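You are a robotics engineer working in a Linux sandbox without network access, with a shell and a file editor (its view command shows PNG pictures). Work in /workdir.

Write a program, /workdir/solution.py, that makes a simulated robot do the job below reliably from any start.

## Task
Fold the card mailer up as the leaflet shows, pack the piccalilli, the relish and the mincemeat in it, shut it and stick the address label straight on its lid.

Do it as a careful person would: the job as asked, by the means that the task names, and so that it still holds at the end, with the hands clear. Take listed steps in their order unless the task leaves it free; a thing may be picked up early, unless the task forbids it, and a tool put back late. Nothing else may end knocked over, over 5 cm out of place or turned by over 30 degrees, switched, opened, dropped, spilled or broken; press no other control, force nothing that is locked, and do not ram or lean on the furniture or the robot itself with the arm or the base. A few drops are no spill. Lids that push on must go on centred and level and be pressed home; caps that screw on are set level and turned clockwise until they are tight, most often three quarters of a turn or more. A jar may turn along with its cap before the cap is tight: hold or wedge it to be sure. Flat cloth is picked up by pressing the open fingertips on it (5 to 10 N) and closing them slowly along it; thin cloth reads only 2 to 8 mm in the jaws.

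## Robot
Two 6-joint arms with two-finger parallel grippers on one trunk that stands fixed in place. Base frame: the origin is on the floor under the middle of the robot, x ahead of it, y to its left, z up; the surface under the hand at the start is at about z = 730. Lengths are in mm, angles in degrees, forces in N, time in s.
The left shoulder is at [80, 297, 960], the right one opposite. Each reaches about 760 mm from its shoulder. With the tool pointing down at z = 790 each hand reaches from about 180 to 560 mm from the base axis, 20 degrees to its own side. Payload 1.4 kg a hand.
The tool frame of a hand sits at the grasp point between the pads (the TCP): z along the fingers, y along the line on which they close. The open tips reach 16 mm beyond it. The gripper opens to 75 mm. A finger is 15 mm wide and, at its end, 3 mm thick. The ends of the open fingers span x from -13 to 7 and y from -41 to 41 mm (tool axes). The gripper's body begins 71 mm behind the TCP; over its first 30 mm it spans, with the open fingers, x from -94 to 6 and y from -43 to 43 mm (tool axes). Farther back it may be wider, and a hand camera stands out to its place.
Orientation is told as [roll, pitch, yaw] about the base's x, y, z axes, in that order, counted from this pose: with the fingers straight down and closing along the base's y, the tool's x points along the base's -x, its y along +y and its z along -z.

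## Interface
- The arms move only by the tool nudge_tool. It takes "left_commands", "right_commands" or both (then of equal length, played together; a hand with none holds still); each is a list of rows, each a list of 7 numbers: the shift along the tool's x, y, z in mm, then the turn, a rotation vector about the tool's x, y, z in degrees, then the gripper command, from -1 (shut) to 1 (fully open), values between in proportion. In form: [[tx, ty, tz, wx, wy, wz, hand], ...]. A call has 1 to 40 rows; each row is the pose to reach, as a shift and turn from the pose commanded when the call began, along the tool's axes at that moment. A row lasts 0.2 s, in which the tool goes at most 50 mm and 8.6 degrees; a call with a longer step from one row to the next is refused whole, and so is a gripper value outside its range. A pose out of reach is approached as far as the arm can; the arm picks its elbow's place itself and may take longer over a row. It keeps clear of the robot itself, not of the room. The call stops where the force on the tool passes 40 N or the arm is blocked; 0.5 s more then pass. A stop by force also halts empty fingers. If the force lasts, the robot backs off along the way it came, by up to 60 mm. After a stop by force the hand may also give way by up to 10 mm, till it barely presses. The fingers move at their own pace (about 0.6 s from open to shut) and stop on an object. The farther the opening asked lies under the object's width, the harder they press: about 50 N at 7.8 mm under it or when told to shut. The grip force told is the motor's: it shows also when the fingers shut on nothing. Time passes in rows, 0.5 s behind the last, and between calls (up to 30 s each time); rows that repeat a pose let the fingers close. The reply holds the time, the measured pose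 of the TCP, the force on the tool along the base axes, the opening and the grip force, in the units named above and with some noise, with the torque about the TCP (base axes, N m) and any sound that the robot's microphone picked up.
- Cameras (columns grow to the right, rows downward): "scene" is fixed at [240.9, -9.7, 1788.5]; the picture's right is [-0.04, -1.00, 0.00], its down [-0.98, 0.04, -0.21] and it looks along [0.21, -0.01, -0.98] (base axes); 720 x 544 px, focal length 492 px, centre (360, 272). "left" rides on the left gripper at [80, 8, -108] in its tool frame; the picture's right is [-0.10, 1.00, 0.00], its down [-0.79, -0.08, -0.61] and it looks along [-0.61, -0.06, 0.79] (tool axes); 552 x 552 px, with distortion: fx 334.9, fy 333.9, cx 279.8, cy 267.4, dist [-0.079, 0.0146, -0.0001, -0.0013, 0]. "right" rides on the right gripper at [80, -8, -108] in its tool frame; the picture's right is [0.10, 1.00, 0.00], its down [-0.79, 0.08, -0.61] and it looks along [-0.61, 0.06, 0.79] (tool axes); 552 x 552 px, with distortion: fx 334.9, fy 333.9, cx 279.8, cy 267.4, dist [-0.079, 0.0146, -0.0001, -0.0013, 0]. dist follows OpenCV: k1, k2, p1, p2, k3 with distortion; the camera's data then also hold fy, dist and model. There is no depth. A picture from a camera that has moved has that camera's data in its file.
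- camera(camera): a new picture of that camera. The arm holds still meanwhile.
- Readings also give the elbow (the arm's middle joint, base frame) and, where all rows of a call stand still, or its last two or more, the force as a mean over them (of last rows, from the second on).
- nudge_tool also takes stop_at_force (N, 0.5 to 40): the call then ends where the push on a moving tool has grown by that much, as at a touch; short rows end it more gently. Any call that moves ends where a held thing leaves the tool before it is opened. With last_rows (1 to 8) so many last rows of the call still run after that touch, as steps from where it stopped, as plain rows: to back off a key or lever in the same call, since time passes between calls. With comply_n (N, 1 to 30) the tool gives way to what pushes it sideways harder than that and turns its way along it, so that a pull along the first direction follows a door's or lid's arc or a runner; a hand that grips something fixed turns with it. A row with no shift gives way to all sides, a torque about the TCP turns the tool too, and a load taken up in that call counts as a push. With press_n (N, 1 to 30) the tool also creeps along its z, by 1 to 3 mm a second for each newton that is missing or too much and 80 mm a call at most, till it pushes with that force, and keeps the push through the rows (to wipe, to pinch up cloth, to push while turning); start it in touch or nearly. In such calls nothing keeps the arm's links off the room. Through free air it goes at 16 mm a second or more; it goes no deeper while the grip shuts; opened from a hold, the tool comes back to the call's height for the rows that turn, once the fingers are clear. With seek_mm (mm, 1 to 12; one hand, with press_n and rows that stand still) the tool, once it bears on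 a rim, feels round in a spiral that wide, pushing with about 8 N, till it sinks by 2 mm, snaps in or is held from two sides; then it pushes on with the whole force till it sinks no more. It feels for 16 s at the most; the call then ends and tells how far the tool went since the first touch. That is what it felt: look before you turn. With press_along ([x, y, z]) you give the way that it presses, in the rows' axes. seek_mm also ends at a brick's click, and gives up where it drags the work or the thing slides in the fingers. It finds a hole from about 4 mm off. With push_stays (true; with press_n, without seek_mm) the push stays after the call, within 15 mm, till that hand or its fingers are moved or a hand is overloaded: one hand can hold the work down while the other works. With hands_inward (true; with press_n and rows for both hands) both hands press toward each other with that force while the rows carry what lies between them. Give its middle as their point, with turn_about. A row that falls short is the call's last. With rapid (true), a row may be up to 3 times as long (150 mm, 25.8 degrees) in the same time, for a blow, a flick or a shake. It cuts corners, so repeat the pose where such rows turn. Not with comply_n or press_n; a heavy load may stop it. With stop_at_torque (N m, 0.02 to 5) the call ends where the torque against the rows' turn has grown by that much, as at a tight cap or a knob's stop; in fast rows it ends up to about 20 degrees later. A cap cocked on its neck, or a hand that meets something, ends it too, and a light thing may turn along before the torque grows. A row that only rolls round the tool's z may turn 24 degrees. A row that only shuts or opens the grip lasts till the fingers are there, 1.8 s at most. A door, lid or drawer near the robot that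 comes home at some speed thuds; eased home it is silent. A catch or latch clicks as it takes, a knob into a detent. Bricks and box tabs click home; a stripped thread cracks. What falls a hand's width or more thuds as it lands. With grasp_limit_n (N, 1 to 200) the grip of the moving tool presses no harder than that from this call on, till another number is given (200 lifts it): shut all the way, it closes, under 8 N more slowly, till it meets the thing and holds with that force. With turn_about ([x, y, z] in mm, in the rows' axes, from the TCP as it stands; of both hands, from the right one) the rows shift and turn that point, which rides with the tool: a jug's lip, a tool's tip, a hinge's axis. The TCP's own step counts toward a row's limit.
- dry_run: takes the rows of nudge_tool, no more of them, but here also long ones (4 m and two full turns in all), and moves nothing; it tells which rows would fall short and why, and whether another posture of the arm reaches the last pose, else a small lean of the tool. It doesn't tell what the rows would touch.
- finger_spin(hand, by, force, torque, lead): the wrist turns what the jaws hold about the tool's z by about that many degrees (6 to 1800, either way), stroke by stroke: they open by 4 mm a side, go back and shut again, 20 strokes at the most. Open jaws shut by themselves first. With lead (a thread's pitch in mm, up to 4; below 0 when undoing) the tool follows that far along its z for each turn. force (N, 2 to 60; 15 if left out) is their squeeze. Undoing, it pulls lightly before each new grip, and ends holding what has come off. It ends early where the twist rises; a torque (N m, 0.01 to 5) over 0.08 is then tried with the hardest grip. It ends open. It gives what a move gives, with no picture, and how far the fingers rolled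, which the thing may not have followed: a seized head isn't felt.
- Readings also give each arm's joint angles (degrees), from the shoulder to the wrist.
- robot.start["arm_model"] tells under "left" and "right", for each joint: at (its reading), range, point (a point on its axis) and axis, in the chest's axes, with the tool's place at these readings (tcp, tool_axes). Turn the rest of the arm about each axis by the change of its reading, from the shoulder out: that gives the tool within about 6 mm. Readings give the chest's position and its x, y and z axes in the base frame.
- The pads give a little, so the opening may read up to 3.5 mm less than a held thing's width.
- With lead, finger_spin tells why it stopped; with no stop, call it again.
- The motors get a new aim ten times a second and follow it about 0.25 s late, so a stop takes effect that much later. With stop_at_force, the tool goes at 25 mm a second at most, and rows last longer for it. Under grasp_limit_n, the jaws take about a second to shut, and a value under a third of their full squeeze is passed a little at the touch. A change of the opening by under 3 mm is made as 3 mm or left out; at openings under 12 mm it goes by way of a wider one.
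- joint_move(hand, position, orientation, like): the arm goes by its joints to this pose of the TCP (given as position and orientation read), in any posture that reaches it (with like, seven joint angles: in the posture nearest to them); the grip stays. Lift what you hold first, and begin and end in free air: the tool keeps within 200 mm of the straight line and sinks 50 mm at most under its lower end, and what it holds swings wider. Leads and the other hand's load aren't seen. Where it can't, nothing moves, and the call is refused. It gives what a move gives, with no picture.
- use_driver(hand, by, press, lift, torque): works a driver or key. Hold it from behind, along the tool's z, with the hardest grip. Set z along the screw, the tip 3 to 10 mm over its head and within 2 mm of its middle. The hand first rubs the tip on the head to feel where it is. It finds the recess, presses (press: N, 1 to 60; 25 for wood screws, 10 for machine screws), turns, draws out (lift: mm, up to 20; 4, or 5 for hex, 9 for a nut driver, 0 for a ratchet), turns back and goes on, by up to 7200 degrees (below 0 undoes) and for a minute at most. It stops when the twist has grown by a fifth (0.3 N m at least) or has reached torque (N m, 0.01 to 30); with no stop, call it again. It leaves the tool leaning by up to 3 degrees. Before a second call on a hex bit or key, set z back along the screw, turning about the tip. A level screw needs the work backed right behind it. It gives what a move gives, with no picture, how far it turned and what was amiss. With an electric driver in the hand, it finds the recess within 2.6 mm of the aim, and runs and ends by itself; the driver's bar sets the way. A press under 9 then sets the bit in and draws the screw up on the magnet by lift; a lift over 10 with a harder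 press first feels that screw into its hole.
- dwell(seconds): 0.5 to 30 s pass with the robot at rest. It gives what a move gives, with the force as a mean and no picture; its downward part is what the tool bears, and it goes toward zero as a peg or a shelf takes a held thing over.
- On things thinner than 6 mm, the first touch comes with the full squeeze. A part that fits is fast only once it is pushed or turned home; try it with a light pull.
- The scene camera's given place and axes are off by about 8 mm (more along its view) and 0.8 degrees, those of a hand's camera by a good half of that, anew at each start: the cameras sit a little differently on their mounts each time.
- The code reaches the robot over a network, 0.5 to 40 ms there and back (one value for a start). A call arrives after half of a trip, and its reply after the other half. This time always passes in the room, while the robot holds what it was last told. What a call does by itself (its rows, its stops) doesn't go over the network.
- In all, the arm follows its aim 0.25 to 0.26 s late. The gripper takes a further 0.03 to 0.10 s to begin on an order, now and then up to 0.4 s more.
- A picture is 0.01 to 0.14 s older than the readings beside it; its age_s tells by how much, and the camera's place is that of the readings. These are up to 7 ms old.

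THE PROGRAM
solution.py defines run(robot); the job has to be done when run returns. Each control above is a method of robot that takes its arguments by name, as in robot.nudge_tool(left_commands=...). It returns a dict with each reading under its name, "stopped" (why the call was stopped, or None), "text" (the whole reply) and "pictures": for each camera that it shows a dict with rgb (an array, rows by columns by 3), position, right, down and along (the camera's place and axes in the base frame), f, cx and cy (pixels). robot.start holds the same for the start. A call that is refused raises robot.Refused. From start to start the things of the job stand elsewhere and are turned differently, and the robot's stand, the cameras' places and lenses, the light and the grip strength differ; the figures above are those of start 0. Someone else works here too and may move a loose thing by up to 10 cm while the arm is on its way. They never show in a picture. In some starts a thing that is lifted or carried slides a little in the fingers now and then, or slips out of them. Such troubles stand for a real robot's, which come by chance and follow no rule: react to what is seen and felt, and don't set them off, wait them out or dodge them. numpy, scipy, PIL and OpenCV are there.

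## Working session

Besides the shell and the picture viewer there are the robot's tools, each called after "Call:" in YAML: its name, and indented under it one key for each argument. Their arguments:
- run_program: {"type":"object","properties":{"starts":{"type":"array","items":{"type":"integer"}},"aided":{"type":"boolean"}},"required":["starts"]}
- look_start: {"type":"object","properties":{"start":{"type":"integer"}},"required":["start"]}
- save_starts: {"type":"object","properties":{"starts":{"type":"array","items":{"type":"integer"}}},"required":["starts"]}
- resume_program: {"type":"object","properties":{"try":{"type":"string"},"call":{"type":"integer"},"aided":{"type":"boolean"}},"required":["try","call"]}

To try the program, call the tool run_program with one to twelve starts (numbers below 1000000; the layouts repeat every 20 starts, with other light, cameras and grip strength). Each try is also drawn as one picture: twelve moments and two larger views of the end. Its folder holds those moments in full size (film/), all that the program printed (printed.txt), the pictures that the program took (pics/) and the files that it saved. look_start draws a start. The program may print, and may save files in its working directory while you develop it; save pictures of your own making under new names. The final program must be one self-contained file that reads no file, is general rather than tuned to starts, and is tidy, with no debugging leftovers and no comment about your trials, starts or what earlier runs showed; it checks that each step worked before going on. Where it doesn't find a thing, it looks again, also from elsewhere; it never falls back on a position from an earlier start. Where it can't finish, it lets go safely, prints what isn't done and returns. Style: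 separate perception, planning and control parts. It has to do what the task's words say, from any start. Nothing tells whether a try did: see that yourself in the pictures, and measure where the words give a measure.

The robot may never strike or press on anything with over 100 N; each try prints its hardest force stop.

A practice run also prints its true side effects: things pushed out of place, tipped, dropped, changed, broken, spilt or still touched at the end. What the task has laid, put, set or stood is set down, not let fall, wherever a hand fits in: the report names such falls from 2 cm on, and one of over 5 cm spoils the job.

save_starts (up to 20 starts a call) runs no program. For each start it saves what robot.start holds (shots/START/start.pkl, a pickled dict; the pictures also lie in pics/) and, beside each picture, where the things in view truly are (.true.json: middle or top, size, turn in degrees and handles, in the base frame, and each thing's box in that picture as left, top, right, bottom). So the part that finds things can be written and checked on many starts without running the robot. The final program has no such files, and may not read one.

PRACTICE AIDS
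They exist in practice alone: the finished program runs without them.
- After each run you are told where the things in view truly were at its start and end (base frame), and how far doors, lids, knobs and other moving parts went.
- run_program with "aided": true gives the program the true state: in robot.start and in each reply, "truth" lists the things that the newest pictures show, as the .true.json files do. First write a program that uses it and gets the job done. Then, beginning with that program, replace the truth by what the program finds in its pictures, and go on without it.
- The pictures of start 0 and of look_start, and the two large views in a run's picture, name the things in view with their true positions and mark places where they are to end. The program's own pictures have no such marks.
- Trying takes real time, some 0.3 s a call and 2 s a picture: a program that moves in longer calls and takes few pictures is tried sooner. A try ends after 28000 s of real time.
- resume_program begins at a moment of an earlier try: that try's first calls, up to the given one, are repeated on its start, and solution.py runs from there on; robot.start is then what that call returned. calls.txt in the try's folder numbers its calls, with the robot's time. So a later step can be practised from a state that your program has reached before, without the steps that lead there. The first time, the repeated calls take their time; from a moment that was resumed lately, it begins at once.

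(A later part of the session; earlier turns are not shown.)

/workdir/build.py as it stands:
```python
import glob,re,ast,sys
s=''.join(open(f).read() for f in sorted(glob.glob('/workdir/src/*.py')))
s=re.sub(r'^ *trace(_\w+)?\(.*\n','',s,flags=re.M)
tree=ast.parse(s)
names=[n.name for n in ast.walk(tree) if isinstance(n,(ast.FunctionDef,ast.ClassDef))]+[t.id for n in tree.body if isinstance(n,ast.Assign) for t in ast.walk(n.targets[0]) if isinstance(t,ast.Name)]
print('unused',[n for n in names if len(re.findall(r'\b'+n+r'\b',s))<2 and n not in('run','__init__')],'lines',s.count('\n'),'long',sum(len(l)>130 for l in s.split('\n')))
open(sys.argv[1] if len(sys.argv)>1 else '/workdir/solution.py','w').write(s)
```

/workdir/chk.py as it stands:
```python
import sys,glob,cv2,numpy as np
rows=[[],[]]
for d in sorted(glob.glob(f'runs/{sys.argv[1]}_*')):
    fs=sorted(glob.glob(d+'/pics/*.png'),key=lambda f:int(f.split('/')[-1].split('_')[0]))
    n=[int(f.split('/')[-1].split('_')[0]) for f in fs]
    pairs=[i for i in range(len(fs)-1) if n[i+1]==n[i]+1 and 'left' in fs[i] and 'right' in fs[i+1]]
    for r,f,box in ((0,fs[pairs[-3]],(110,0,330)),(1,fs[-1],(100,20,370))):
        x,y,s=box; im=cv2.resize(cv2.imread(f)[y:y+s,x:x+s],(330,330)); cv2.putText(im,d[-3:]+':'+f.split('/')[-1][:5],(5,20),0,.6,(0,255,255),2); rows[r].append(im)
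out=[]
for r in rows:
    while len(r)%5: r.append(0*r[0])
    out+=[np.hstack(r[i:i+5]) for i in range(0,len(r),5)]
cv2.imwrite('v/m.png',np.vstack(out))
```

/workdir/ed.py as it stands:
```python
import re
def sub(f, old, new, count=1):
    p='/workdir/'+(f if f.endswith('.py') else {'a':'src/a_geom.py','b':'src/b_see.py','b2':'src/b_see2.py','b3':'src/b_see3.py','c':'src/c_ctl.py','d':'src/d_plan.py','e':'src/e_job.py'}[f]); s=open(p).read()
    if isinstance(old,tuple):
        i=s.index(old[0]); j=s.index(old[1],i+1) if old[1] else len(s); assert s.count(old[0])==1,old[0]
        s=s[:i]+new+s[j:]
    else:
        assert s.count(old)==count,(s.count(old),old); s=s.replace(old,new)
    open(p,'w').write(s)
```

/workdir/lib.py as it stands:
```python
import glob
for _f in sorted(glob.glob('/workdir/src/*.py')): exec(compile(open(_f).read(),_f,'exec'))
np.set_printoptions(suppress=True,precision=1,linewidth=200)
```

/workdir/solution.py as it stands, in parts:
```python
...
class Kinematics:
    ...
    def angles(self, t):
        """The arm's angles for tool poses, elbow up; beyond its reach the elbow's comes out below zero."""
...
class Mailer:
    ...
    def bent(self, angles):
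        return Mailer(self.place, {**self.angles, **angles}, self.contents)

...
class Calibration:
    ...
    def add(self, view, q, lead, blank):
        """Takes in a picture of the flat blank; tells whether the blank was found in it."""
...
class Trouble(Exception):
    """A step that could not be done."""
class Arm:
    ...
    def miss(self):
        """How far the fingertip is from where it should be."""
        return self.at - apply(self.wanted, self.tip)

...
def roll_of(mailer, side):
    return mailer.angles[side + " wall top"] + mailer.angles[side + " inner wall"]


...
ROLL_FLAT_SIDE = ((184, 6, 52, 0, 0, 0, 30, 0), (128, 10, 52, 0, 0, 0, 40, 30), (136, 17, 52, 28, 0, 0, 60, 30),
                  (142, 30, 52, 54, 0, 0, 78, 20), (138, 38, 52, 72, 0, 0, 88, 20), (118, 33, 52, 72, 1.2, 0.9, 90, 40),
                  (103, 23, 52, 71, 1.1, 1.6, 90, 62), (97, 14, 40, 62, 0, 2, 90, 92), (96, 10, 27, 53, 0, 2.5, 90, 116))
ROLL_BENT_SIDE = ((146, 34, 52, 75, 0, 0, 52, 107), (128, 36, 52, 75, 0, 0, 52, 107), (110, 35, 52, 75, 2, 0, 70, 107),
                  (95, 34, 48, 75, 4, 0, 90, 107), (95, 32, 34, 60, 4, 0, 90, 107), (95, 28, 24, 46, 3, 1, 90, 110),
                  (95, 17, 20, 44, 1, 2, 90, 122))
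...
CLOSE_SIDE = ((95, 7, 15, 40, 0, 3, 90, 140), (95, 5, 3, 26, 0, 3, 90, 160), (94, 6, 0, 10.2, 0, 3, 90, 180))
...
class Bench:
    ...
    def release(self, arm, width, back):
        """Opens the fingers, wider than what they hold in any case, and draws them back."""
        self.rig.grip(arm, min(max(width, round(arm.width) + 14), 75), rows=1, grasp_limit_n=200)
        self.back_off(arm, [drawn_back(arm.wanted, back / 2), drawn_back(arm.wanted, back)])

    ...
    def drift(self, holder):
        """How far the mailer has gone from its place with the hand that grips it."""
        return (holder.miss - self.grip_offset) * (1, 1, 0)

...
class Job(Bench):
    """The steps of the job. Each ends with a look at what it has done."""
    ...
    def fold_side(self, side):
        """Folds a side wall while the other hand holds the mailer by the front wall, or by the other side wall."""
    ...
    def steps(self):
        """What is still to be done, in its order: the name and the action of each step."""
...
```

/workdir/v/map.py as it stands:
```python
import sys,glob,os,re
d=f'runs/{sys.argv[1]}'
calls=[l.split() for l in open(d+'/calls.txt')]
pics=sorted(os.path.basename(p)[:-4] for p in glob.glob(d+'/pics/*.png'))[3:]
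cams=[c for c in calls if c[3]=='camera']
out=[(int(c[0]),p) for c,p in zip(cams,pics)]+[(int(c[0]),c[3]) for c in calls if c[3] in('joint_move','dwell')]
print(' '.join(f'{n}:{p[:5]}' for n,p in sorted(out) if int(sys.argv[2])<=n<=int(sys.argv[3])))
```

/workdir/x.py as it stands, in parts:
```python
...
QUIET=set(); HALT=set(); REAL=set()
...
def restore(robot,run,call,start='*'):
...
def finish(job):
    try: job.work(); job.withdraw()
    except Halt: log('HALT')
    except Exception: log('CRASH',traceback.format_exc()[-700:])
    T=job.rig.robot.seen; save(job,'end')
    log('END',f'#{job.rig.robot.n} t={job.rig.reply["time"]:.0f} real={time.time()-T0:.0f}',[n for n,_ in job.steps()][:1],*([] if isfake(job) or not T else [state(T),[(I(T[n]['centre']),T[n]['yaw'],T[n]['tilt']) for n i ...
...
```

View /workdir/v/m.png

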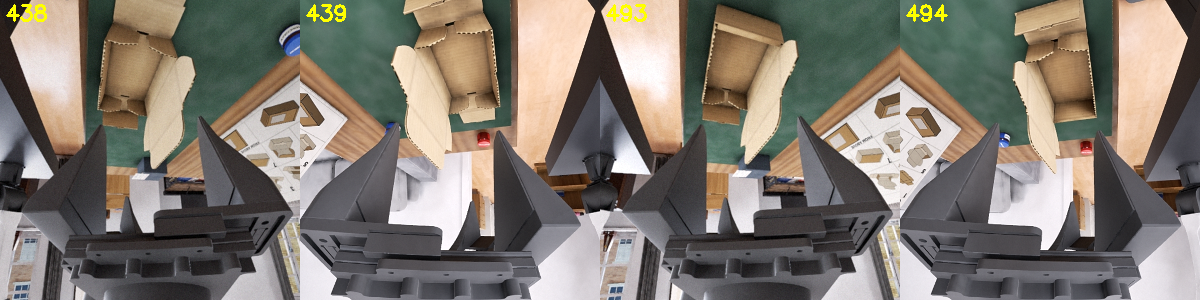

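```bash
cd /workdir; cat > t.py <<'E'
from ed import sub
sub('e','''        drift = self.drift(holder)
        for touch, tool in zip(rolling[2:-1], tools[2:-1]):''','''        drift = np.clip(self.drift(holder), -7, 7)
        for touch, tool in zip(rolling[2:-1], tools[2:-1]):''')
sub('e','''                raise Trouble("the flap is caught between the fingers")
''','''                raise Trouble("the flap is caught between the fingers")
            if not touch.push.any() and np.linalg.norm(self.drift(holder)) > 24:
                raise Trouble("the flap shoves the mailer along instead of rising")
''')
sub('e','''np.clip((arm.at - touch.point) @ across, -8, 8))])
''','''np.clip((arm.at - touch.point) @ across, -8, 8))])
            if arm.width > touch.width + 4 or arm.miss[2] > 17:
                self.release(arm, 75, 25)
                raise Trouble("the tuck flap is jammed")
''')
sub('d','''ASTRIDE_SIDE = (''','''LIFT_BENT_SIDE = ((170, 6, 52, 0, 0, 0, 30, 107), (128, 10, 52, 0, 0, 0, 40, 107), (124, 20, 52, 40, 0, 0, 75, 107))
ASTRIDE_SIDE = (''')
sub('d','''    return (ROLL_BENT_SIDE if roll_of(mailer, side) > 50 else ROLL_FLAT_SIDE) + CLOSE_SIDE
''','''    if roll_of(mailer, side) <= 50:
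        return ROLL_FLAT_SIDE + CLOSE_SIDE
    if mailer.angles[side + " outer wall"] < 22:
        return LIFT_BENT_SIDE + ROLL_BENT_SIDE[2:] + CLOSE_SIDE
    return ROLL_BENT_SIDE + CLOSE_SIDE
''')
E
python t.py; cat > t2.py <<'E'
from x import *
QUIET.add('plan')
job=restore(None,133,332,'364')
job.mailer=job.mailer.bent({'right outer wall':8,'right wall top':120,'right inner wall':40})
job.fold_side('right'); print('ok1',job.steps()[0][0])
job=restore(None,133,408,'459')
job.mailer=job.mailer.bent({'left outer wall':8,'left wall top':60,'left inner wall':20})
job.fold_side('left'); print('ok2',job.steps()[0][0])
job=restore(None,133,612,'364')
sw=Job.sweep; n=[0]
def f(s,a,*k,**o):
    sw(s,a,*k,**o); n[0]+=1
    if n[0]==10: a.width=44
Job.sweep=f; HALT.add('stick the label on'); finish(job)
E
OMP_NUM_THREADS=1 timeout 200 python t2.py 2>&1 | cut -c1-150 | tail -22; python build.py; diff v/solution_135.py solution.py | grep -c '^[<>]'; grep -h "SEE" runs/1[0-3]*/log.txt | grep -c . ; for f in runs/1[0-3]*/log.txt; do awk -v f=$f '/ SEE /{s=$0} /^STEP fold the (left|right) wall/{k=substr($4,1,1); n[k]++; if(n[k]>1){o=""; m=split(s,a," "); for(i=1;i<=m;i++) if(a[i]~"^"k"(ow|wt|in)[=~]") o=o" "a[i]; print substr(f,6,12),k,n[k],o}}' $f; done | awk '!/ow=(8[5-9]|9)/' | tail -20
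```

```text
   plan l 143
ok1 lean the lid back
   plan r 17
ok2 pack the piccalilli
STEP shut the lid #612 t=1408 real=2 cpu=3
   plan l 27
PRINT Could not shut the lid: the tuck flap is jammed.
STEP shut the lid #637 t=45 real=4 cpu=5
   plan l 27
STEP stick the label on #665 t=99 real=5 cpu=6
HALT
END #665 t=99 real=5 ['stick the label on']
unused [] lines 3060 long 0
14
1559
102_start311 l 2  lin=31 lwt=56 low~51 lwt~44 lin~44
109_start336 r 2  rin=73 rwt=32 rwt~46 rin~59
109_start336 r 3  rin=78 rwt=34 row~51 rwt~52 rin~59
109_start336 r 4  rin=77 rwt=33 row~55 rwt~53 rin~56
123_start416 r 2 
123_start416 r 3 
123_start416 r 4 
123_start416 r 5 
```

```bash
cd /workdir; cp solution.py v/solution_139.py; rm -rf src_139; cp -r src src_139; head -12 solution.py | cut -c1-150
```

```text
import math
import re
from collections import Counter, namedtuple
from functools import lru_cache, partial

import numpy as np
import cv2
from scipy.optimize import least_squares
from scipy.sparse.csgraph import dijkstra
from scipy.spatial.transform import Rotation

# ======================================================================
```

Call:
run_program:
  starts: [484,485,486,487,488,489,490,491,492,493]

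```text
start 484: the program ran to its end; ended at 1559 s after 719 calls; force stops 0; side effects: none; picture: runs/139_start484/film.png
truly, at the start (base frame, mm): card mailer middle [308.0, -75.0, 740.0], turned -90.0 degrees; piccalilli middle [305.0, 192.0, 758.0], turned 137.0 degrees; card mailer inside top [312.0, -75.0, 742.0], turned -90.0 degrees; relish middle [237.0, 204.0, 758.0], turned -174.0 degrees; mincemeat middle [543.0, 289.0, 758.0], turned -180.0 degrees; address label middle [424.0, -410.0, 814.0], turned -90.0 degrees; card mailer right outer wall middle [308.0, -193.0, 740.0], turned to 0.0 degrees (shut 90.0, open 0.0); card mailer right wall top middle [308.0, -223.0, 740.0], turned to -0.0 degrees (shut 90.0, open 0.0); card mailer right front ear middle [232.0, -185.0, 740.0], turned to -0.0 degrees (shut 90.0, open 0.0); card mailer left inner wall middle [309.0, 101.0, 740.0], turned to -0.0 degrees (shut 90.0, open 0.0); card mailer right back ear middle [385.0, -185.0, 740.0], turned to 0.0 degrees (shut 90.0, open 0.0); card mailer front wall middle [231.0, -75.0, 740.0], turned to 0.0 degrees (shut 90.0, open 0.0); card mailer back wall middle [386.0, -75.0, 740.0], turned to -0.0 degrees (shut 90.0, open 0.0); parcel project board middle [375.0, -75.0, 734.0], turned -90.0 degrees; card mailer left wall top middle [309.0, 72.0, 740.0], turned to -0.0 degrees (shut 90.0, open 0.0); card mailer right inner wall middle [308.0, -252.0, 740.0], turned to -0.0 degrees (shut 90.0, open 0.0)
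truly, at the end (base frame, mm): address label middle [384.0, 18.0, 793.0], turned -92.0 degrees; label feeder middle [476.0, -411.0, 776.0], turned -89.0 degrees; card mailer left wall top middle [387.0, 126.0, 793.0], turned to 90.7 degrees (shut 90.0, open 0.0); card mailer left outer wall middle [387.0, 130.0, 767.0], turned to 89.5 degrees (shut 90.0, open 0.0); card mailer left lid wing middle [387.0, 117.0, 772.0], turned to 92.7 degrees (shut 90.0, open 0.0)
truly, parts that move: card mailer right outer wall turns from 90 (shut) to 0 (open) degrees: 0 at the start, 0 to 90.5 on the way, 89.5 at the end; card mailer right wall top turns from 90 (shut) to 0 (open) degrees: -0 at the start, -0 to 97.7 on the way, 85.4 at the end; card mailer right front ear turns from 90 (shut) to 0 (open) degrees: -0 at the start, -5.9 to 154.2 on the way, 89.4 at the end; card mailer left inner wall turns from 90 (shut) to 0 (open) degrees: -0 at the start, -0 to 110.1 on the way, 88.5 at the end; card mailer right back ear turns from 90 (shut) to 0 (open) degrees: 0 at the start, -34.9 to 153.7 on the way, 89.4 at the end; card mailer front wall turns from 90 (shut) to 0 (open) degrees: 0 at the start, 0 to 137.5 on the way, 89.3 at the end; card mailer back wall turns from 90 (shut) to 0 (open) degrees: -0 at the start, -0 to 150.7 on the way, 91.2 at the end; card mailer left wall top turns from 90 (shut) to 0 (open) degrees: -0 at the start, -0.2 to 99.1 on the way, 90.7 at the end
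Could not move the piccalilli aside: the piccalilli is no longer where it was.
The mailer is folded, packed, shut and labelled.

start 485: the program ran to its end; ended at 1472 s after 651 calls; force stops 0; side effects: none; picture: runs/139_start485/film.png
truly, at the start (base frame, mm): card mailer middle [295.0, -37.0, 740.0], turned -91.0 degrees; piccalilli middle [271.0, 256.0, 758.0], turned -127.0 degrees; card mailer inside top [299.0, -37.0, 742.0], turned -91.0 degrees; relish middle [266.0, 326.0, 758.0], turned -174.0 degrees; mincemeat middle [475.0, 251.0, 758.0], turned -76.0 degrees; address label middle [407.0, -373.0, 814.0], turned -91.0 degrees; card mailer back wall middle [373.0, -38.0, 740.0], turned to -0.0 degrees (shut 90.0, open 0.0); card mailer right outer wall middle [293.0, -154.0, 740.0], turned to 0.0 degrees (shut 90.0, open 0.0); parcel project board middle [362.0, -38.0, 734.0], turned -91.0 degrees; card mailer right back ear middle [370.0, -148.0, 740.0], turned to 0.0 degrees (shut 90.0, open 0.0); card mailer right wall top middle [293.0, -184.0, 740.0], turned to -0.0 degrees (shut 90.0, open 0.0); card mailer front wall middle [217.0, -36.0, 740.0], turned to 0.0 degrees (shut 90.0, open 0.0); card mailer right front ear middle [217.0, -146.0, 740.0], turned to -0.0 degrees (shut 90.0, open 0.0); card mailer right inner wall middle [293.0, -213.0, 740.0], turned to -0.0 degrees (shut 90.0, open 0.0); card mailer lid middle [449.0, -39.0, 740.0], turned to -0.0 degrees (shut 90.0, open 0.0); card mailer right lid wing middle [449.0, -137.0, 740.0], turned to 0.0 degrees (shut 90.0, open 0.0)
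truly, at the end (base frame, mm): address label middle [381.0, 20.0, 793.0], turned -91.0 degrees; label feeder middle [459.0, -374.0, 776.0], turned -91.0 degrees; card mailer left wall top middle [383.0, 128.0, 793.0], turned to 91.7 degrees (shut 90.0, open 0.0); card mailer left outer wall middle [384.0, 132.0, 767.0], turned to 89.5 degrees (shut 90.0, open 0.0); card mailer left inner wall middle [383.0, 124.0, 768.0], turned to 87.5 degrees (shut 90.0, open 0.0); card mailer left lid wing middle [384.0, 119.0, 772.0], turned to 93.1 degrees (shut 90.0, open 0.0)
truly, parts that move: card mailer back wall turns from 90 (shut) to 0 (open) degrees: -0 at the start, -0 to 150.1 on the way, 91.2 at the end; card mailer right outer wall turns from 90 (shut) to 0 (open) degrees: 0 at the start, 0 to 90.6 on the way, 89.5 at the end; card mailer right back ear turns from 90 (shut) to 0 (open) degrees: 0 at the start, -32.3 to 161.1 on the way, 89.4 at the end; card mailer right wall top turns from 90 (shut) to 0 (open) degrees: -0 at the start, -0 to 98 on the way, 84.4 at the end; card mailer front wall turns from 90 (shut) to 0 (open) degrees: 0 at the start, -0.1 to 135.8 on the way, 89.3 at the end; card mailer right front ear turns from 90 (shut) to 0 (open) degrees: -0 at the start, -2.8 to 160.8 on the way, 89.4 at the end; card mailer right inner wall turns from 90 (shut) to 0 (open) degrees: -0 at the start, -0 to 109.1 on the way, 94.7 at the end; card mailer lid turns from 90 (shut) to 0 (open) degrees: -0 at the start, -42.2 to 91.5 on the way, 91.5 at the end
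The mailer is folded, packed, shut and labelled.

start 486: the program ran to its end; ended at 1653 s after 731 calls; force stops 0; side effects: none; picture: runs/139_start486/film.png
truly, at the start (base frame, mm): card mailer middle [386.0, -10.0, 740.0], turned -91.0 degrees; piccalilli middle [323.0, 312.0, 758.0], turned 46.0 degrees; card mailer inside top [390.0, -10.0, 742.0], turned -91.0 degrees; relish middle [481.0, 329.0, 758.0], turned -91.0 degrees; mincemeat middle [629.0, 330.0, 758.0], turned 54.0 degrees; address label middle [499.0, -346.0, 814.0], turned -91.0 degrees; label feeder middle [551.0, -347.0, 776.0], turned -91.0 degrees; card mailer right inner wall middle [384.0, -187.0, 740.0], turned to -0.0 degrees (shut 90.0, open 0.0); card mailer right wall top middle [385.0, -158.0, 740.0], turned to -0.0 degrees (shut 90.0, open 0.0); card mailer right front ear middle [308.0, -119.0, 740.0], turned to -0.0 degrees (shut 90.0, open 0.0); card mailer right outer wall middle [385.0, -128.0, 740.0], turned to 0.0 degrees (shut 90.0, open 0.0); card mailer right back ear middle [462.0, -121.0, 740.0], turned to 0.0 degrees (shut 90.0, open 0.0); card mailer right lid wing middle [540.0, -110.0, 740.0], turned to 0.0 degrees (shut 90.0, open 0.0)
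truly, at the end (base frame, mm): address label middle [382.0, 16.0, 793.0], turned -92.0 degrees; label feeder middle [551.0, -347.0, 776.0], turned -90.0 degrees; card mailer left wall top middle [386.0, 128.0, 793.0], turned to 91.4 degrees (shut 90.0, open 0.0); card mailer left outer wall middle [386.0, 131.0, 767.0], turned to 89.5 degrees (shut 90.0, open 0.0); card mailer left inner wall middle [386.0, 124.0, 768.0], turned to 87.9 degrees (shut 90.0, open 0.0); card mailer left lid wing middle [386.0, 119.0, 772.0], turned to 93.1 degrees (shut 90.0, open 0.0)
truly, parts that move: card mailer right inner wall turns from 90 (shut) to 0 (open) degrees: -0 at the start, -0 to 109.3 on the way, 91.1 at the end; card mailer right wall top turns from 90 (shut) to 0 (open) degrees: -0 at the start, -0 to 98.6 on the way, 88.1 at the end; card mailer right front ear turns from 90 (shut) to 0 (open) degrees: -0 at the start, -2.3 to 161.1 on the way, 89.4 at the end; card mailer right outer wall turns from 90 (shut) to 0 (open) degrees: 0 at the start, 0 to 90.5 on the way, 89.5 at the end; card mailer right back ear turns from 90 (shut) to 0 (open) degrees: 0 at the start, -35 to 154.5 on the way, 89.4 at the end; card mailer right lid wing turns from 90 (shut) to 0 (open) degrees: 0 at the start, -0.2 to 160.9 on the way, 93.7 at the end; card mailer left inner wall turns from 90 (shut) to 0 (open) degrees: -0 at the start, -0 to 108.3 on the way, 87.9 at the end; card mailer left wall top turns from 90 (shut) to 0 (open) degrees: -0 at the start, -0.4 to 99.4 on the way, 91.4 at the end
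The mailer is folded, packed, shut and labelled.

start 487: the program ran to its end; ended at 1440 s after 641 calls; force stops 0; side effects: none; picture: runs/139_start487/film.png
truly, at the start (base frame, mm): card mailer middle [357.0, 18.0, 740.0], turned -90.0 degrees; piccalilli middle [330.0, 373.0, 758.0], turned 3.0 degrees; card mailer inside top [361.0, 18.0, 742.0], turned -90.0 degrees; relish middle [448.0, 358.0, 758.0], turned -90.0 degrees; mincemeat middle [534.0, 308.0, 758.0], turned -75.0 degrees; address label middle [474.0, -317.0, 814.0], turned -90.0 degrees; card mailer left inner wall middle [357.0, 194.0, 740.0], turned to -0.0 degrees (shut 90.0, open 0.0); card mailer left wall top middle [357.0, 165.0, 740.0], turned to -0.0 degrees (shut 90.0, open 0.0); card mailer left outer wall middle [357.0, 135.0, 740.0], turned to 0.0 degrees (shut 90.0, open 0.0); card mailer left back ear middle [434.0, 128.0, 740.0], turned to 0.0 degrees (shut 90.0, open 0.0); card mailer left front ear middle [280.0, 127.0, 740.0], turned to -0.0 degrees (shut 90.0, open 0.0); card mailer left lid wing middle [512.0, 117.0, 740.0], turned to 0.0 degrees (shut 90.0, open 0.0); label feeder middle [526.0, -317.0, 776.0], turned -90.0 degrees; card mailer right inner wall middle [358.0, -159.0, 740.0], turned to -0.0 degrees (shut 90.0, open 0.0); card mailer back wall middle [436.0, 18.0, 740.0], turned to -0.0 degrees (shut 90.0, open 0.0); parcel project board middle [424.0, 18.0, 734.0], turned -90.0 degrees
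truly, at the end (base frame, mm): address label middle [380.0, 16.0, 793.0], turned -90.0 degrees; label feeder middle [527.0, -317.0, 776.0], turned -89.0 degrees; card mailer left wall top middle [384.0, 126.0, 793.0], turned to 91.2 degrees (shut 90.0, open 0.0); card mailer left outer wall middle [384.0, 129.0, 767.0], turned to 89.5 degrees (shut 90.0, open 0.0); card mailer left lid wing middle [385.0, 116.0, 772.0], turned to 93.5 degrees (shut 90.0, open 0.0)
truly, parts that move: card mailer left inner wall turns from 90 (shut) to 0 (open) degrees: -0 at the start, -0 to 110.3 on the way, 88 at the end; card mailer left wall top turns from 90 (shut) to 0 (open) degrees: -0 at the start, -0.3 to 99.4 on the way, 91.2 at the end; card mailer left outer wall turns from 90 (shut) to 0 (open) degrees: 0 at the start, -1.1 to 90.5 on the way, 89.5 at the end; card mailer left back ear turns from 90 (shut) to 0 (open) degrees: 0 at the start, -35.5 to 158.5 on the way, 89.4 at the end; card mailer left front ear turns from 90 (shut) to 0 (open) degrees: -0 at the start, -3.1 to 154.5 on the way, 89.4 at the end; card mailer left lid wing turns from 90 (shut) to 0 (open) degrees: 0 at the start, -1.6 to 160 on the way, 93.5 at the end; card mailer right inner wall turns from 90 (shut) to 0 (open) degrees: -0 at the start, -0 to 108.3 on the way, 94.1 at the end; card mailer back wall turns from 90 (shut) to 0 (open) degrees: -0 at the start, -0 to 150.8 on the way, 91.2 at the end
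The mailer is folded, packed, shut and labelled.

start 488: the program ran to its end; ended at 1489 s after 673 calls; force stops 1, the hardest at 150 N; side effects: none; picture: runs/139_start488/film.png
truly, at the start (base frame, mm): card mailer middle [341.0, -46.0, 740.0], turned -90.0 degrees; piccalilli middle [284.0, 245.0, 758.0], turned -86.0 degrees; card mailer inside top [345.0, -46.0, 742.0], turned -90.0 degrees; relish middle [307.0, 318.0, 758.0], turned 2.0 degrees; mincemeat middle [589.0, 244.0, 758.0], turned 176.0 degrees; address label middle [455.0, -382.0, 814.0], turned -90.0 degrees; card mailer front wall middle [264.0, -45.0, 740.0], turned to 0.0 degrees (shut 90.0, open 0.0); card mailer right outer wall middle [340.0, -163.0, 740.0], turned to 0.0 degrees (shut 90.0, open 0.0); card mailer left inner wall middle [343.0, 131.0, 740.0], turned to -0.0 degrees (shut 90.0, open 0.0); card mailer right front ear middle [264.0, -155.0, 740.0], turned to -0.0 degrees (shut 90.0, open 0.0); card mailer back wall middle [420.0, -46.0, 740.0], turned to -0.0 degrees (shut 90.0, open 0.0); parcel project board middle [408.0, -46.0, 734.0], turned -90.0 degrees; card mailer right wall top middle [340.0, -193.0, 740.0], turned to -0.0 degrees (shut 90.0, open 0.0); card mailer left wall top middle [343.0, 102.0, 740.0], turned to -0.0 degrees (shut 90.0, open 0.0); card mailer right back ear middle [417.0, -156.0, 740.0], turned to 0.0 degrees (shut 90.0, open 0.0); card mailer left outer wall middle [342.0, 72.0, 740.0], turned to 0.0 degrees (shut 90.0, open 0.0)
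truly, at the end (base frame, mm): address label middle [384.0, 17.0, 793.0], turned -92.0 degrees; label feeder middle [508.0, -382.0, 776.0], turned -90.0 degrees; card mailer left wall top middle [384.0, 127.0, 793.0], turned to 91.1 degrees (shut 90.0, open 0.0); card mailer left outer wall middle [384.0, 130.0, 767.0], turned to 89.5 degrees (shut 90.0, open 0.0); card mailer left lid wing middle [385.0, 117.0, 772.0], turned to 94.4 degrees (shut 90.0, open 0.0)
truly, parts that move: card mailer front wall turns from 90 (shut) to 0 (open) degrees: 0 at the start, 0 to 136.5 on the way, 89.3 at the end; card mailer right outer wall turns from 90 (shut) to 0 (open) degrees: 0 at the start, 0 to 90.5 on the way, 89.5 at the end; card mailer left inner wall turns from 90 (shut) to 0 (open) degrees: -0 at the start, -0 to 110 on the way, 88.1 at the end; card mailer right front ear turns from 90 (shut) to 0 (open) degrees: -0 at the start, -3.9 to 155.8 on the way, 89.4 at the end; card mailer back wall turns from 90 (shut) to 0 (open) degrees: -0 at the start, -0 to 150.9 on the way, 91.2 at the end; card mailer right wall top turns from 90 (shut) to 0 (open) degrees: -0 at the start, -0 to 98.6 on the way, 85 at the end; card mailer left wall top turns from 90 (shut) to 0 (open) degrees: -0 at the start, -0.3 to 98.9 on the way, 91.1 at the end; card mailer right back ear turns from 90 (shut) to 0 (open) degrees: 0 at the start, -35.5 to 156 on the way, 89.4 at the end
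The mailer is folded, packed, shut and labelled.

start 489: the program ran to its end; ended at 1481 s after 683 calls; force stops 0; side effects: none; picture: runs/139_start489/film.png
truly, at the start (base frame, mm): card mailer middle [339.0, -49.0, 740.0], turned -90.0 degrees; piccalilli middle [281.0, 294.0, 758.0], turned -174.0 degrees; card mailer inside top [343.0, -49.0, 742.0], turned -90.0 degrees; relish middle [242.0, 190.0, 758.0], turned -71.0 degrees; mincemeat middle [562.0, 323.0, 758.0], turned -87.0 degrees; address label middle [456.0, -383.0, 814.0], turned -90.0 degrees; card mailer front wall middle [261.0, -49.0, 740.0], turned to 0.0 degrees (shut 90.0, open 0.0); card mailer right outer wall middle [339.0, -166.0, 740.0], turned to 0.0 degrees (shut 90.0, open 0.0); card mailer right front ear middle [263.0, -159.0, 740.0], turned to -0.0 degrees (shut 90.0, open 0.0); card mailer right wall top middle [339.0, -196.0, 740.0], turned to -0.0 degrees (shut 90.0, open 0.0); card mailer back wall middle [417.0, -48.0, 740.0], turned to -0.0 degrees (shut 90.0, open 0.0); parcel project board middle [406.0, -48.0, 734.0], turned -90.0 degrees; card mailer right back ear middle [416.0, -158.0, 740.0], turned to 0.0 degrees (shut 90.0, open 0.0); card mailer right inner wall middle [339.0, -225.0, 740.0], turned to -0.0 degrees (shut 90.0, open 0.0); card mailer left front ear middle [262.0, 61.0, 740.0], turned to -0.0 degrees (shut 90.0, open 0.0); card mailer left outer wall middle [338.0, 69.0, 740.0], turned to 0.0 degrees (shut 90.0, open 0.0)
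truly, at the end (base frame, mm): address label middle [380.0, 21.0, 793.0], turned -92.0 degrees; label feeder middle [509.0, -383.0, 776.0], turned -89.0 degrees; card mailer left wall top middle [381.0, 127.0, 793.0], turned to 91.0 degrees (shut 90.0, open 0.0); card mailer left outer wall middle [381.0, 131.0, 767.0], turned to 89.5 degrees (shut 90.0, open 0.0); card mailer left lid wing middle [382.0, 119.0, 772.0], turned to 91.8 degrees (shut 90.0, open 0.0)
truly, parts that move: card mailer front wall turns from 90 (shut) to 0 (open) degrees: 0 at the start, 0 to 135.6 on the way, 89.3 at the end; card mailer right outer wall turns from 90 (shut) to 0 (open) degrees: 0 at the start, 0 to 90.5 on the way, 89.5 at the end; card mailer right front ear turns from 90 (shut) to 0 (open) degrees: -0 at the start, -2.4 to 154.6 on the way, 89.4 at the end; card mailer right wall top turns from 90 (shut) to 0 (open) degrees: -0 at the start, -0 to 98.6 on the way, 84.8 at the end; card mailer back wall turns from 90 (shut) to 0 (open) degrees: -0 at the start, -0 to 150 on the way, 91.2 at the end; card mailer right back ear turns from 90 (shut) to 0 (open) degrees: 0 at the start, -32.4 to 157.9 on the way, 89.4 at the end; card mailer right inner wall turns from 90 (shut) to 0 (open) degrees: -0 at the start, -0 to 105.1 on the way, 94.4 at the end; card mailer left front ear turns from 90 (shut) to 0 (open) degrees: -0 at the start, -2.4 to 161.2 on the way, 89.4 at the end
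The mailer is folded, packed, shut and labelled.

start 490: the program ran to its end; ended at 1785 s after 807 calls; force stops 0; side effects: none; picture: runs/139_start490/film.png
truly, at the start (base frame, mm): card mailer middle [391.0, -155.0, 740.0], turned -91.0 degrees; piccalilli middle [318.0, 29.0, 758.0], turned -95.0 degrees; card mailer inside top [395.0, -155.0, 742.0], turned -91.0 degrees; relish middle [359.0, 141.0, 758.0], turned 171.0 degrees; mincemeat middle [625.0, 185.0, 758.0], turned -104.0 degrees; address label middle [499.0, -492.0, 814.0], turned -91.0 degrees; card mailer left front ear middle [316.0, -44.0, 740.0], turned to -0.0 degrees (shut 90.0, open 0.0); card mailer right front ear middle [312.0, -263.0, 740.0], turned to -0.0 degrees (shut 90.0, open 0.0); card mailer left inner wall middle [395.0, 21.0, 740.0], turned to -0.0 degrees (shut 90.0, open 0.0); card mailer left wall top middle [394.0, -8.0, 740.0], turned to -0.0 degrees (shut 90.0, open 0.0); card mailer front wall middle [313.0, -153.0, 740.0], turned to 0.0 degrees (shut 90.0, open 0.0); card mailer right outer wall middle [388.0, -272.0, 740.0], turned to 0.0 degrees (shut 90.0, open 0.0); card mailer left outer wall middle [393.0, -37.0, 740.0], turned to 0.0 degrees (shut 90.0, open 0.0); card mailer right wall top middle [387.0, -302.0, 740.0], turned to -0.0 degrees (shut 90.0, open 0.0); card mailer right inner wall middle [387.0, -331.0, 740.0], turned to -0.0 degrees (shut 90.0, open 0.0); card mailer right back ear middle [465.0, -266.0, 740.0], turned to 0.0 degrees (shut 90.0, open 0.0)
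truly, at the end (base frame, mm): address label middle [385.0, 19.0, 793.0], turned -91.0 degrees; label feeder middle [551.0, -494.0, 776.0], turned -91.0 degrees; card mailer left wall top middle [386.0, 130.0, 793.0], turned to 91.8 degrees (shut 90.0, open 0.0); card mailer left outer wall middle [386.0, 133.0, 767.0], turned to 89.5 degrees (shut 90.0, open 0.0); card mailer left inner wall middle [386.0, 126.0, 768.0], turned to 87.4 degrees (shut 90.0, open 0.0); card mailer left lid wing middle [386.0, 120.0, 772.0], turned to 93.8 degrees (shut 90.0, open 0.0)
truly, parts that move: card mailer left front ear turns from 90 (shut) to 0 (open) degrees: -0 at the start, -8.9 to 153.7 on the way, 89.4 at the end; card mailer right front ear turns from 90 (shut) to 0 (open) degrees: -0 at the start, -8.9 to 160.7 on the way, 89.4 at the end; card mailer left inner wall turns from 90 (shut) to 0 (open) degrees: -0 at the start, -0 to 108.1 on the way, 87.4 at the end; card mailer left wall top turns from 90 (shut) to 0 (open) degrees: -0 at the start, -0.3 to 99.4 on the way, 91.8 at the end; card mailer front wall turns from 90 (shut) to 0 (open) degrees: 0 at the start, 0 to 138.9 on the way, 89.3 at the end; card mailer right outer wall turns from 90 (shut) to 0 (open) degrees: 0 at the start, 0 to 90.5 on the way, 89.5 at the end; card mailer left outer wall turns from 90 (shut) to 0 (open) degrees: 0 at the start, -1.4 to 90.5 on the way, 89.5 at the end; card mailer right wall top turns from 90 (shut) to 0 (open) degrees: -0 at the start, -0 to 99.2 on the way, 81.7 at the end
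Could not pack the mincemeat: the mincemeat meets something on its way down.
Could not pack the mincemeat: the mincemeat is no longer where it was.
The mailer is folded, packed, shut and labelled.

start 491: the program ran to its end; ended at 1456 s after 667 calls; force stops 0; side effects: none; picture: runs/139_start491/film.png
truly, at the start (base frame, mm): card mailer middle [402.0, -32.0, 740.0], turned -91.0 degrees; piccalilli middle [368.0, 295.0, 758.0], turned 176.0 degrees; card mailer inside top [406.0, -32.0, 742.0], turned -91.0 degrees; relish middle [497.0, 307.0, 758.0], turned -91.0 degrees; mincemeat middle [634.0, 323.0, 758.0], turned -16.0 degrees; address label middle [514.0, -368.0, 814.0], turned -91.0 degrees; card mailer right inner wall middle [400.0, -208.0, 740.0], turned to -0.0 degrees (shut 90.0, open 0.0); label feeder middle [566.0, -369.0, 776.0], turned -91.0 degrees; card mailer right wall top middle [400.0, -179.0, 740.0], turned to -0.0 degrees (shut 90.0, open 0.0); card mailer right front ear middle [324.0, -141.0, 740.0], turned to -0.0 degrees (shut 90.0, open 0.0); card mailer right outer wall middle [400.0, -149.0, 740.0], turned to 0.0 degrees (shut 90.0, open 0.0); card mailer right back ear middle [477.0, -142.0, 740.0], turned to 0.0 degrees (shut 90.0, open 0.0)
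truly, at the end (base frame, mm): address label middle [381.0, 22.0, 793.0], turned -90.0 degrees; label feeder middle [566.0, -368.0, 776.0], turned -91.0 degrees; card mailer left wall top middle [383.0, 129.0, 793.0], turned to 90.9 degrees (shut 90.0, open 0.0); card mailer left outer wall middle [383.0, 132.0, 767.0], turned to 89.5 degrees (shut 90.0, open 0.0); card mailer left inner wall middle [383.0, 125.0, 768.0], turned to 88.3 degrees (shut 90.0, open 0.0); card mailer left lid wing middle [383.0, 119.0, 772.0], turned to 93.6 degrees (shut 90.0, open 0.0)
truly, parts that move: card mailer right inner wall turns from 90 (shut) to 0 (open) degrees: -0 at the start, -0 to 109.8 on the way, 89.4 at the end; card mailer right wall top turns from 90 (shut) to 0 (open) degrees: -0 at the start, -0 to 98.6 on the way, 89.8 at the end; card mailer right front ear turns from 90 (shut) to 0 (open) degrees: -0 at the start, -4.5 to 166.1 on the way, 89.4 at the end; card mailer right outer wall turns from 90 (shut) to 0 (open) degrees: 0 at the start, 0 to 90.7 on the way, 89.5 at the end; card mailer right back ear turns from 90 (shut) to 0 (open) degrees: 0 at the start, -37.2 to 155.4 on the way, 89.4 at the end; card mailer left inner wall turns from 90 (shut) to 0 (open) degrees: -0 at the start, -0 to 111.1 on the way, 88.3 at the end; card mailer front wall turns from 90 (shut) to 0 (open) degrees: 0 at the start, 0 to 136.8 on the way, 89.3 at the end; card mailer back wall turns from 90 (shut) to 0 (open) degrees: -0 at the start, -0 to 151.4 on the way, 91.2 at the end
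The mailer is folded, packed, shut and labelled.

start 492: the program ran to its end; ended at 1588 s after 731 calls; force stops 0; side effects: none; picture: runs/139_start492/film.png
truly, at the start (base frame, mm): card mailer middle [445.0, -100.0, 740.0], turned -90.0 degrees; piccalilli middle [369.0, 154.0, 758.0], turned 127.0 degrees; card mailer inside top [449.0, -100.0, 742.0], turned -90.0 degrees; relish middle [446.0, 166.0, 758.0], turned -111.0 degrees; mincemeat middle [722.0, 193.0, 755.0], turned -115.0 degrees; address label middle [561.0, -435.0, 814.0], turned -90.0 degrees; card mailer right front ear middle [368.0, -210.0, 740.0], turned to -0.0 degrees (shut 90.0, open 0.0); card mailer right outer wall middle [445.0, -218.0, 740.0], turned to 0.0 degrees (shut 90.0, open 0.0); card mailer front wall middle [367.0, -100.0, 740.0], turned to 0.0 degrees (shut 90.0, open 0.0); card mailer right wall top middle [445.0, -247.0, 740.0], turned to -0.0 degrees (shut 90.0, open 0.0); card mailer right inner wall middle [445.0, -276.0, 740.0], turned to -0.0 degrees (shut 90.0, open 0.0); card mailer right back ear middle [522.0, -210.0, 740.0], turned to 0.0 degrees (shut 90.0, open 0.0); parcel project board middle [512.0, -100.0, 734.0], turned -90.0 degrees; card mailer back wall middle [523.0, -100.0, 740.0], turned to -0.0 degrees (shut 90.0, open 0.0); card mailer left front ear middle [368.0, 10.0, 740.0], turned to -0.0 degrees (shut 90.0, open 0.0); card mailer left outer wall middle [445.0, 17.0, 740.0], turned to 0.0 degrees (shut 90.0, open 0.0)
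truly, at the end (base frame, mm): card mailer middle [386.0, 43.0, 740.0], turned -91.0 degrees; address label middle [387.0, 19.0, 793.0], turned -92.0 degrees; label feeder middle [614.0, -436.0, 776.0], turned -89.0 degrees; card mailer left wall top middle [388.0, 131.0, 794.0], turned to 90.2 degrees (shut 90.0, open 0.0); card mailer left outer wall middle [388.0, 134.0, 767.0], turned to 89.5 degrees (shut 90.0, open 0.0); card mailer left lid wing middle [389.0, 122.0, 772.0], turned to 90.0 degrees (shut 90.0, open 0.0)
truly, parts that move: card mailer right front ear turns from 90 (shut) to 0 (open) degrees: -0 at the start, -1.7 to 160.5 on the way, 89.4 at the end; card mailer right outer wall turns from 90 (shut) to 0 (open) degrees: 0 at the start, 0 to 90.5 on the way, 89.5 at the end; card mailer front wall turns from 90 (shut) to 0 (open) degrees: 0 at the start, 0 to 135.2 on the way, 89.3 at the end; card mailer right wall top turns from 90 (shut) to 0 (open) degrees: -0 at the start, -0 to 98.2 on the way, 88.6 at the end; card mailer right inner wall turns from 90 (shut) to 0 (open) degrees: -0 at the start, -0 to 110.7 on the way, 90.6 at the end; card mailer right back ear turns from 90 (shut) to 0 (open) degrees: 0 at the start, -33.3 to 156 on the way, 89.4 at the end; card mailer back wall turns from 90 (shut) to 0 (open) degrees: -0 at the start, -0.1 to 150.4 on the way, 91.2 at the end; card mailer left front ear turns from 90 (shut) to 0 (open) degrees: -0 at the start, -1.7 to 160 on the way, 89.4 at the end
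Could not pack the relish: the relish is no longer where it was.
The mailer is folded, packed, shut and labelled.

start 493: the program ran to its end; ended at 1483 s after 675 calls; force stops 0; side effects: none; picture: runs/139_start493/film.png
truly, at the start (base frame, mm): card mailer middle [344.0, -69.0, 740.0], turned -91.0 degrees; piccalilli middle [273.0, 247.0, 758.0], turned 4.0 degrees; card mailer inside top [348.0, -69.0, 742.0], turned -91.0 degrees; relish middle [334.0, 321.0, 758.0], turned -52.0 degrees; mincemeat middle [577.0, 270.0, 758.0], turned 14.0 degrees; address label middle [455.0, -406.0, 814.0], turned -91.0 degrees; card mailer right front ear middle [266.0, -178.0, 740.0], turned to -0.0 degrees (shut 90.0, open 0.0); card mailer right outer wall middle [342.0, -187.0, 740.0], turned to 0.0 degrees (shut 90.0, open 0.0); card mailer front wall middle [266.0, -68.0, 740.0], turned to 0.0 degrees (shut 90.0, open 0.0); card mailer left inner wall middle [347.0, 107.0, 740.0], turned to -0.0 degrees (shut 90.0, open 0.0); card mailer right wall top middle [342.0, -217.0, 740.0], turned to -0.0 degrees (shut 90.0, open 0.0); card mailer right back ear middle [419.0, -180.0, 740.0], turned to 0.0 degrees (shut 90.0, open 0.0); card mailer left wall top middle [346.0, 78.0, 740.0], turned to -0.0 degrees (shut 90.0, open 0.0); card mailer right inner wall middle [341.0, -246.0, 740.0], turned to -0.0 degrees (shut 90.0, open 0.0); card mailer back wall middle [422.0, -71.0, 740.0], turned to -0.0 degrees (shut 90.0, open 0.0); parcel project board middle [411.0, -70.0, 734.0], turned -91.0 degrees
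truly, at the end (base frame, mm): address label middle [387.0, 22.0, 793.0], turned -86.0 degrees; label feeder middle [508.0, -407.0, 776.0], turned -90.0 degrees; card mailer left wall top middle [384.0, 130.0, 794.0], turned to 84.3 degrees (shut 90.0, open 0.0); card mailer left outer wall middle [384.0, 134.0, 767.0], turned to 89.5 degrees (shut 90.0, open 0.0); card mailer left inner wall middle [384.0, 127.0, 768.0], turned to 94.9 degrees (shut 90.0, open 0.0); card mailer left lid wing middle [385.0, 121.0, 772.0], turned to 93.3 degrees (shut 90.0, open 0.0)
truly, parts that move: card mailer right front ear turns from 90 (shut) to 0 (open) degrees: -0 at the start, -5.4 to 160.2 on the way, 89.4 at the end; card mailer right outer wall turns from 90 (shut) to 0 (open) degrees: 0 at the start, 0 to 90.5 on the way, 89.5 at the end; card mailer front wall turns from 90 (shut) to 0 (open) degrees: 0 at the start, 0 to 137.2 on the way, 89.3 at the end; card mailer left inner wall turns from 90 (shut) to 0 (open) degrees: -0 at the start, -0 to 108 on the way, 94.9 at the end; card mailer right wall top turns from 90 (shut) to 0 (open) degrees: -0 at the start, -0 to 97.7 on the way, 88.7 at the end; card mailer right back ear turns from 90 (shut) to 0 (open) degrees: 0 at the start, -35.8 to 160.3 on the way, 89.4 at the end; card mailer left wall top turns from 90 (shut) to 0 (open) degrees: -0 at the start, -0.3 to 99.3 on the way, 84.3 at the end; card mailer right inner wall turns from 90 (shut) to 0 (open) degrees: -0 at the start, -0 to 108.9 on the way, 90.5 at the end
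Could not pack the mincemeat: the mincemeat is not in the hand.
The mailer is folded, packed, shut and labelled.
```

```bash
cd /workdir; python v/map.py 139_start488 80 740; echo; for n in $(grep joint_move runs/139_start488/calls.txt | cut -d' ' -f1); do awk -v n=$n 'NR>=n-16&&NR<=n+3{printf "%s%.1f ", ($4=="nudge_tool"?"":substr($4,1,1)), $2-p} {p=$2} END{print " <-",n}' runs/139_start488/calls.txt; done; python v/map.py 139_start493 380 560; python chk.py 139 | tail -3
```

```text
87:112_l 88:113_r 107:135_l 108:136_r 126:dwell 131:162_l 132:163_r 145:178_l 146:179_r 159:dwell 181:218_l 182:219_r 197:dwell 202:240_l 203:241_r 213:dwell 221:dwell 226:267_l 227:268_r 237:dwell 242:284_l 243:285_r 256:dwell 264:dwell 269:313_l 270:314_r 281:dwell 286:332_l 287:333_r 299:dwell 304:351_l 305:352_r 340:388_l 341:389_r 353:dwell 358:407_l 359:408_r 395:445_l 396:446_r 398:448_l 401:452_l 408:joint 423:joint 425:476_l 427:joint 429:480_l 430:481_r 432:484_l 437:489_l 457:509_l 460:513_l 461:514_r 463:516_l 467:520_l 477:530_l 479:532_l 482:535_l 502:556_l 505:559_l 506:560_r 514:568_l 533:dwell 542:597_l 543:598_r 551:606_r 568:dwell 577:633_l 578:634_r 598:655_l 599:656_r 626:dwell 631:689_l 632:690_r 634:692_r 648:706_l 651:709_l 666:725_l 667:726_r 668:727_l 671:730_r

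0.9 1.4 3.0 c0.0 c0.1 5.5 c0.0 6.9 4.4 c0.1 1.3 1.4 1.1 2.1 1.6 4.8 j0.8 3.1 1.2 1.1  <- 408
4.8 j0.8 3.1 1.2 1.1 1.1 1.2 1.1 1.2 1.1 1.1 1.2 0.9 1.1 1.6 0.8 j0.7 1.6 c0.0 3.3  <- 423
1.1 1.1 1.2 1.1 1.2 1.1 1.1 1.2 0.9 1.1 1.6 0.8 j0.7 1.6 c0.0 3.3 j0.8 6.5 c0.1 c0.0  <- 427
389:438_l 390:439_r 392:441_l 397:446_l 417:467_l 420:470_l 421:471_r 423:473_l 426:476_l 446:497_l 449:500_l 450:501_r 452:503_l 455:506_l 462:joint 464:joint 470:521_l 471:522_r 473:525_l 475:527_l 477:529_l 482:534_l 500:552_l 502:554_l 503:555_r 511:563_l 530:dwell 539:592_l 540:593_r 548:602_r
```

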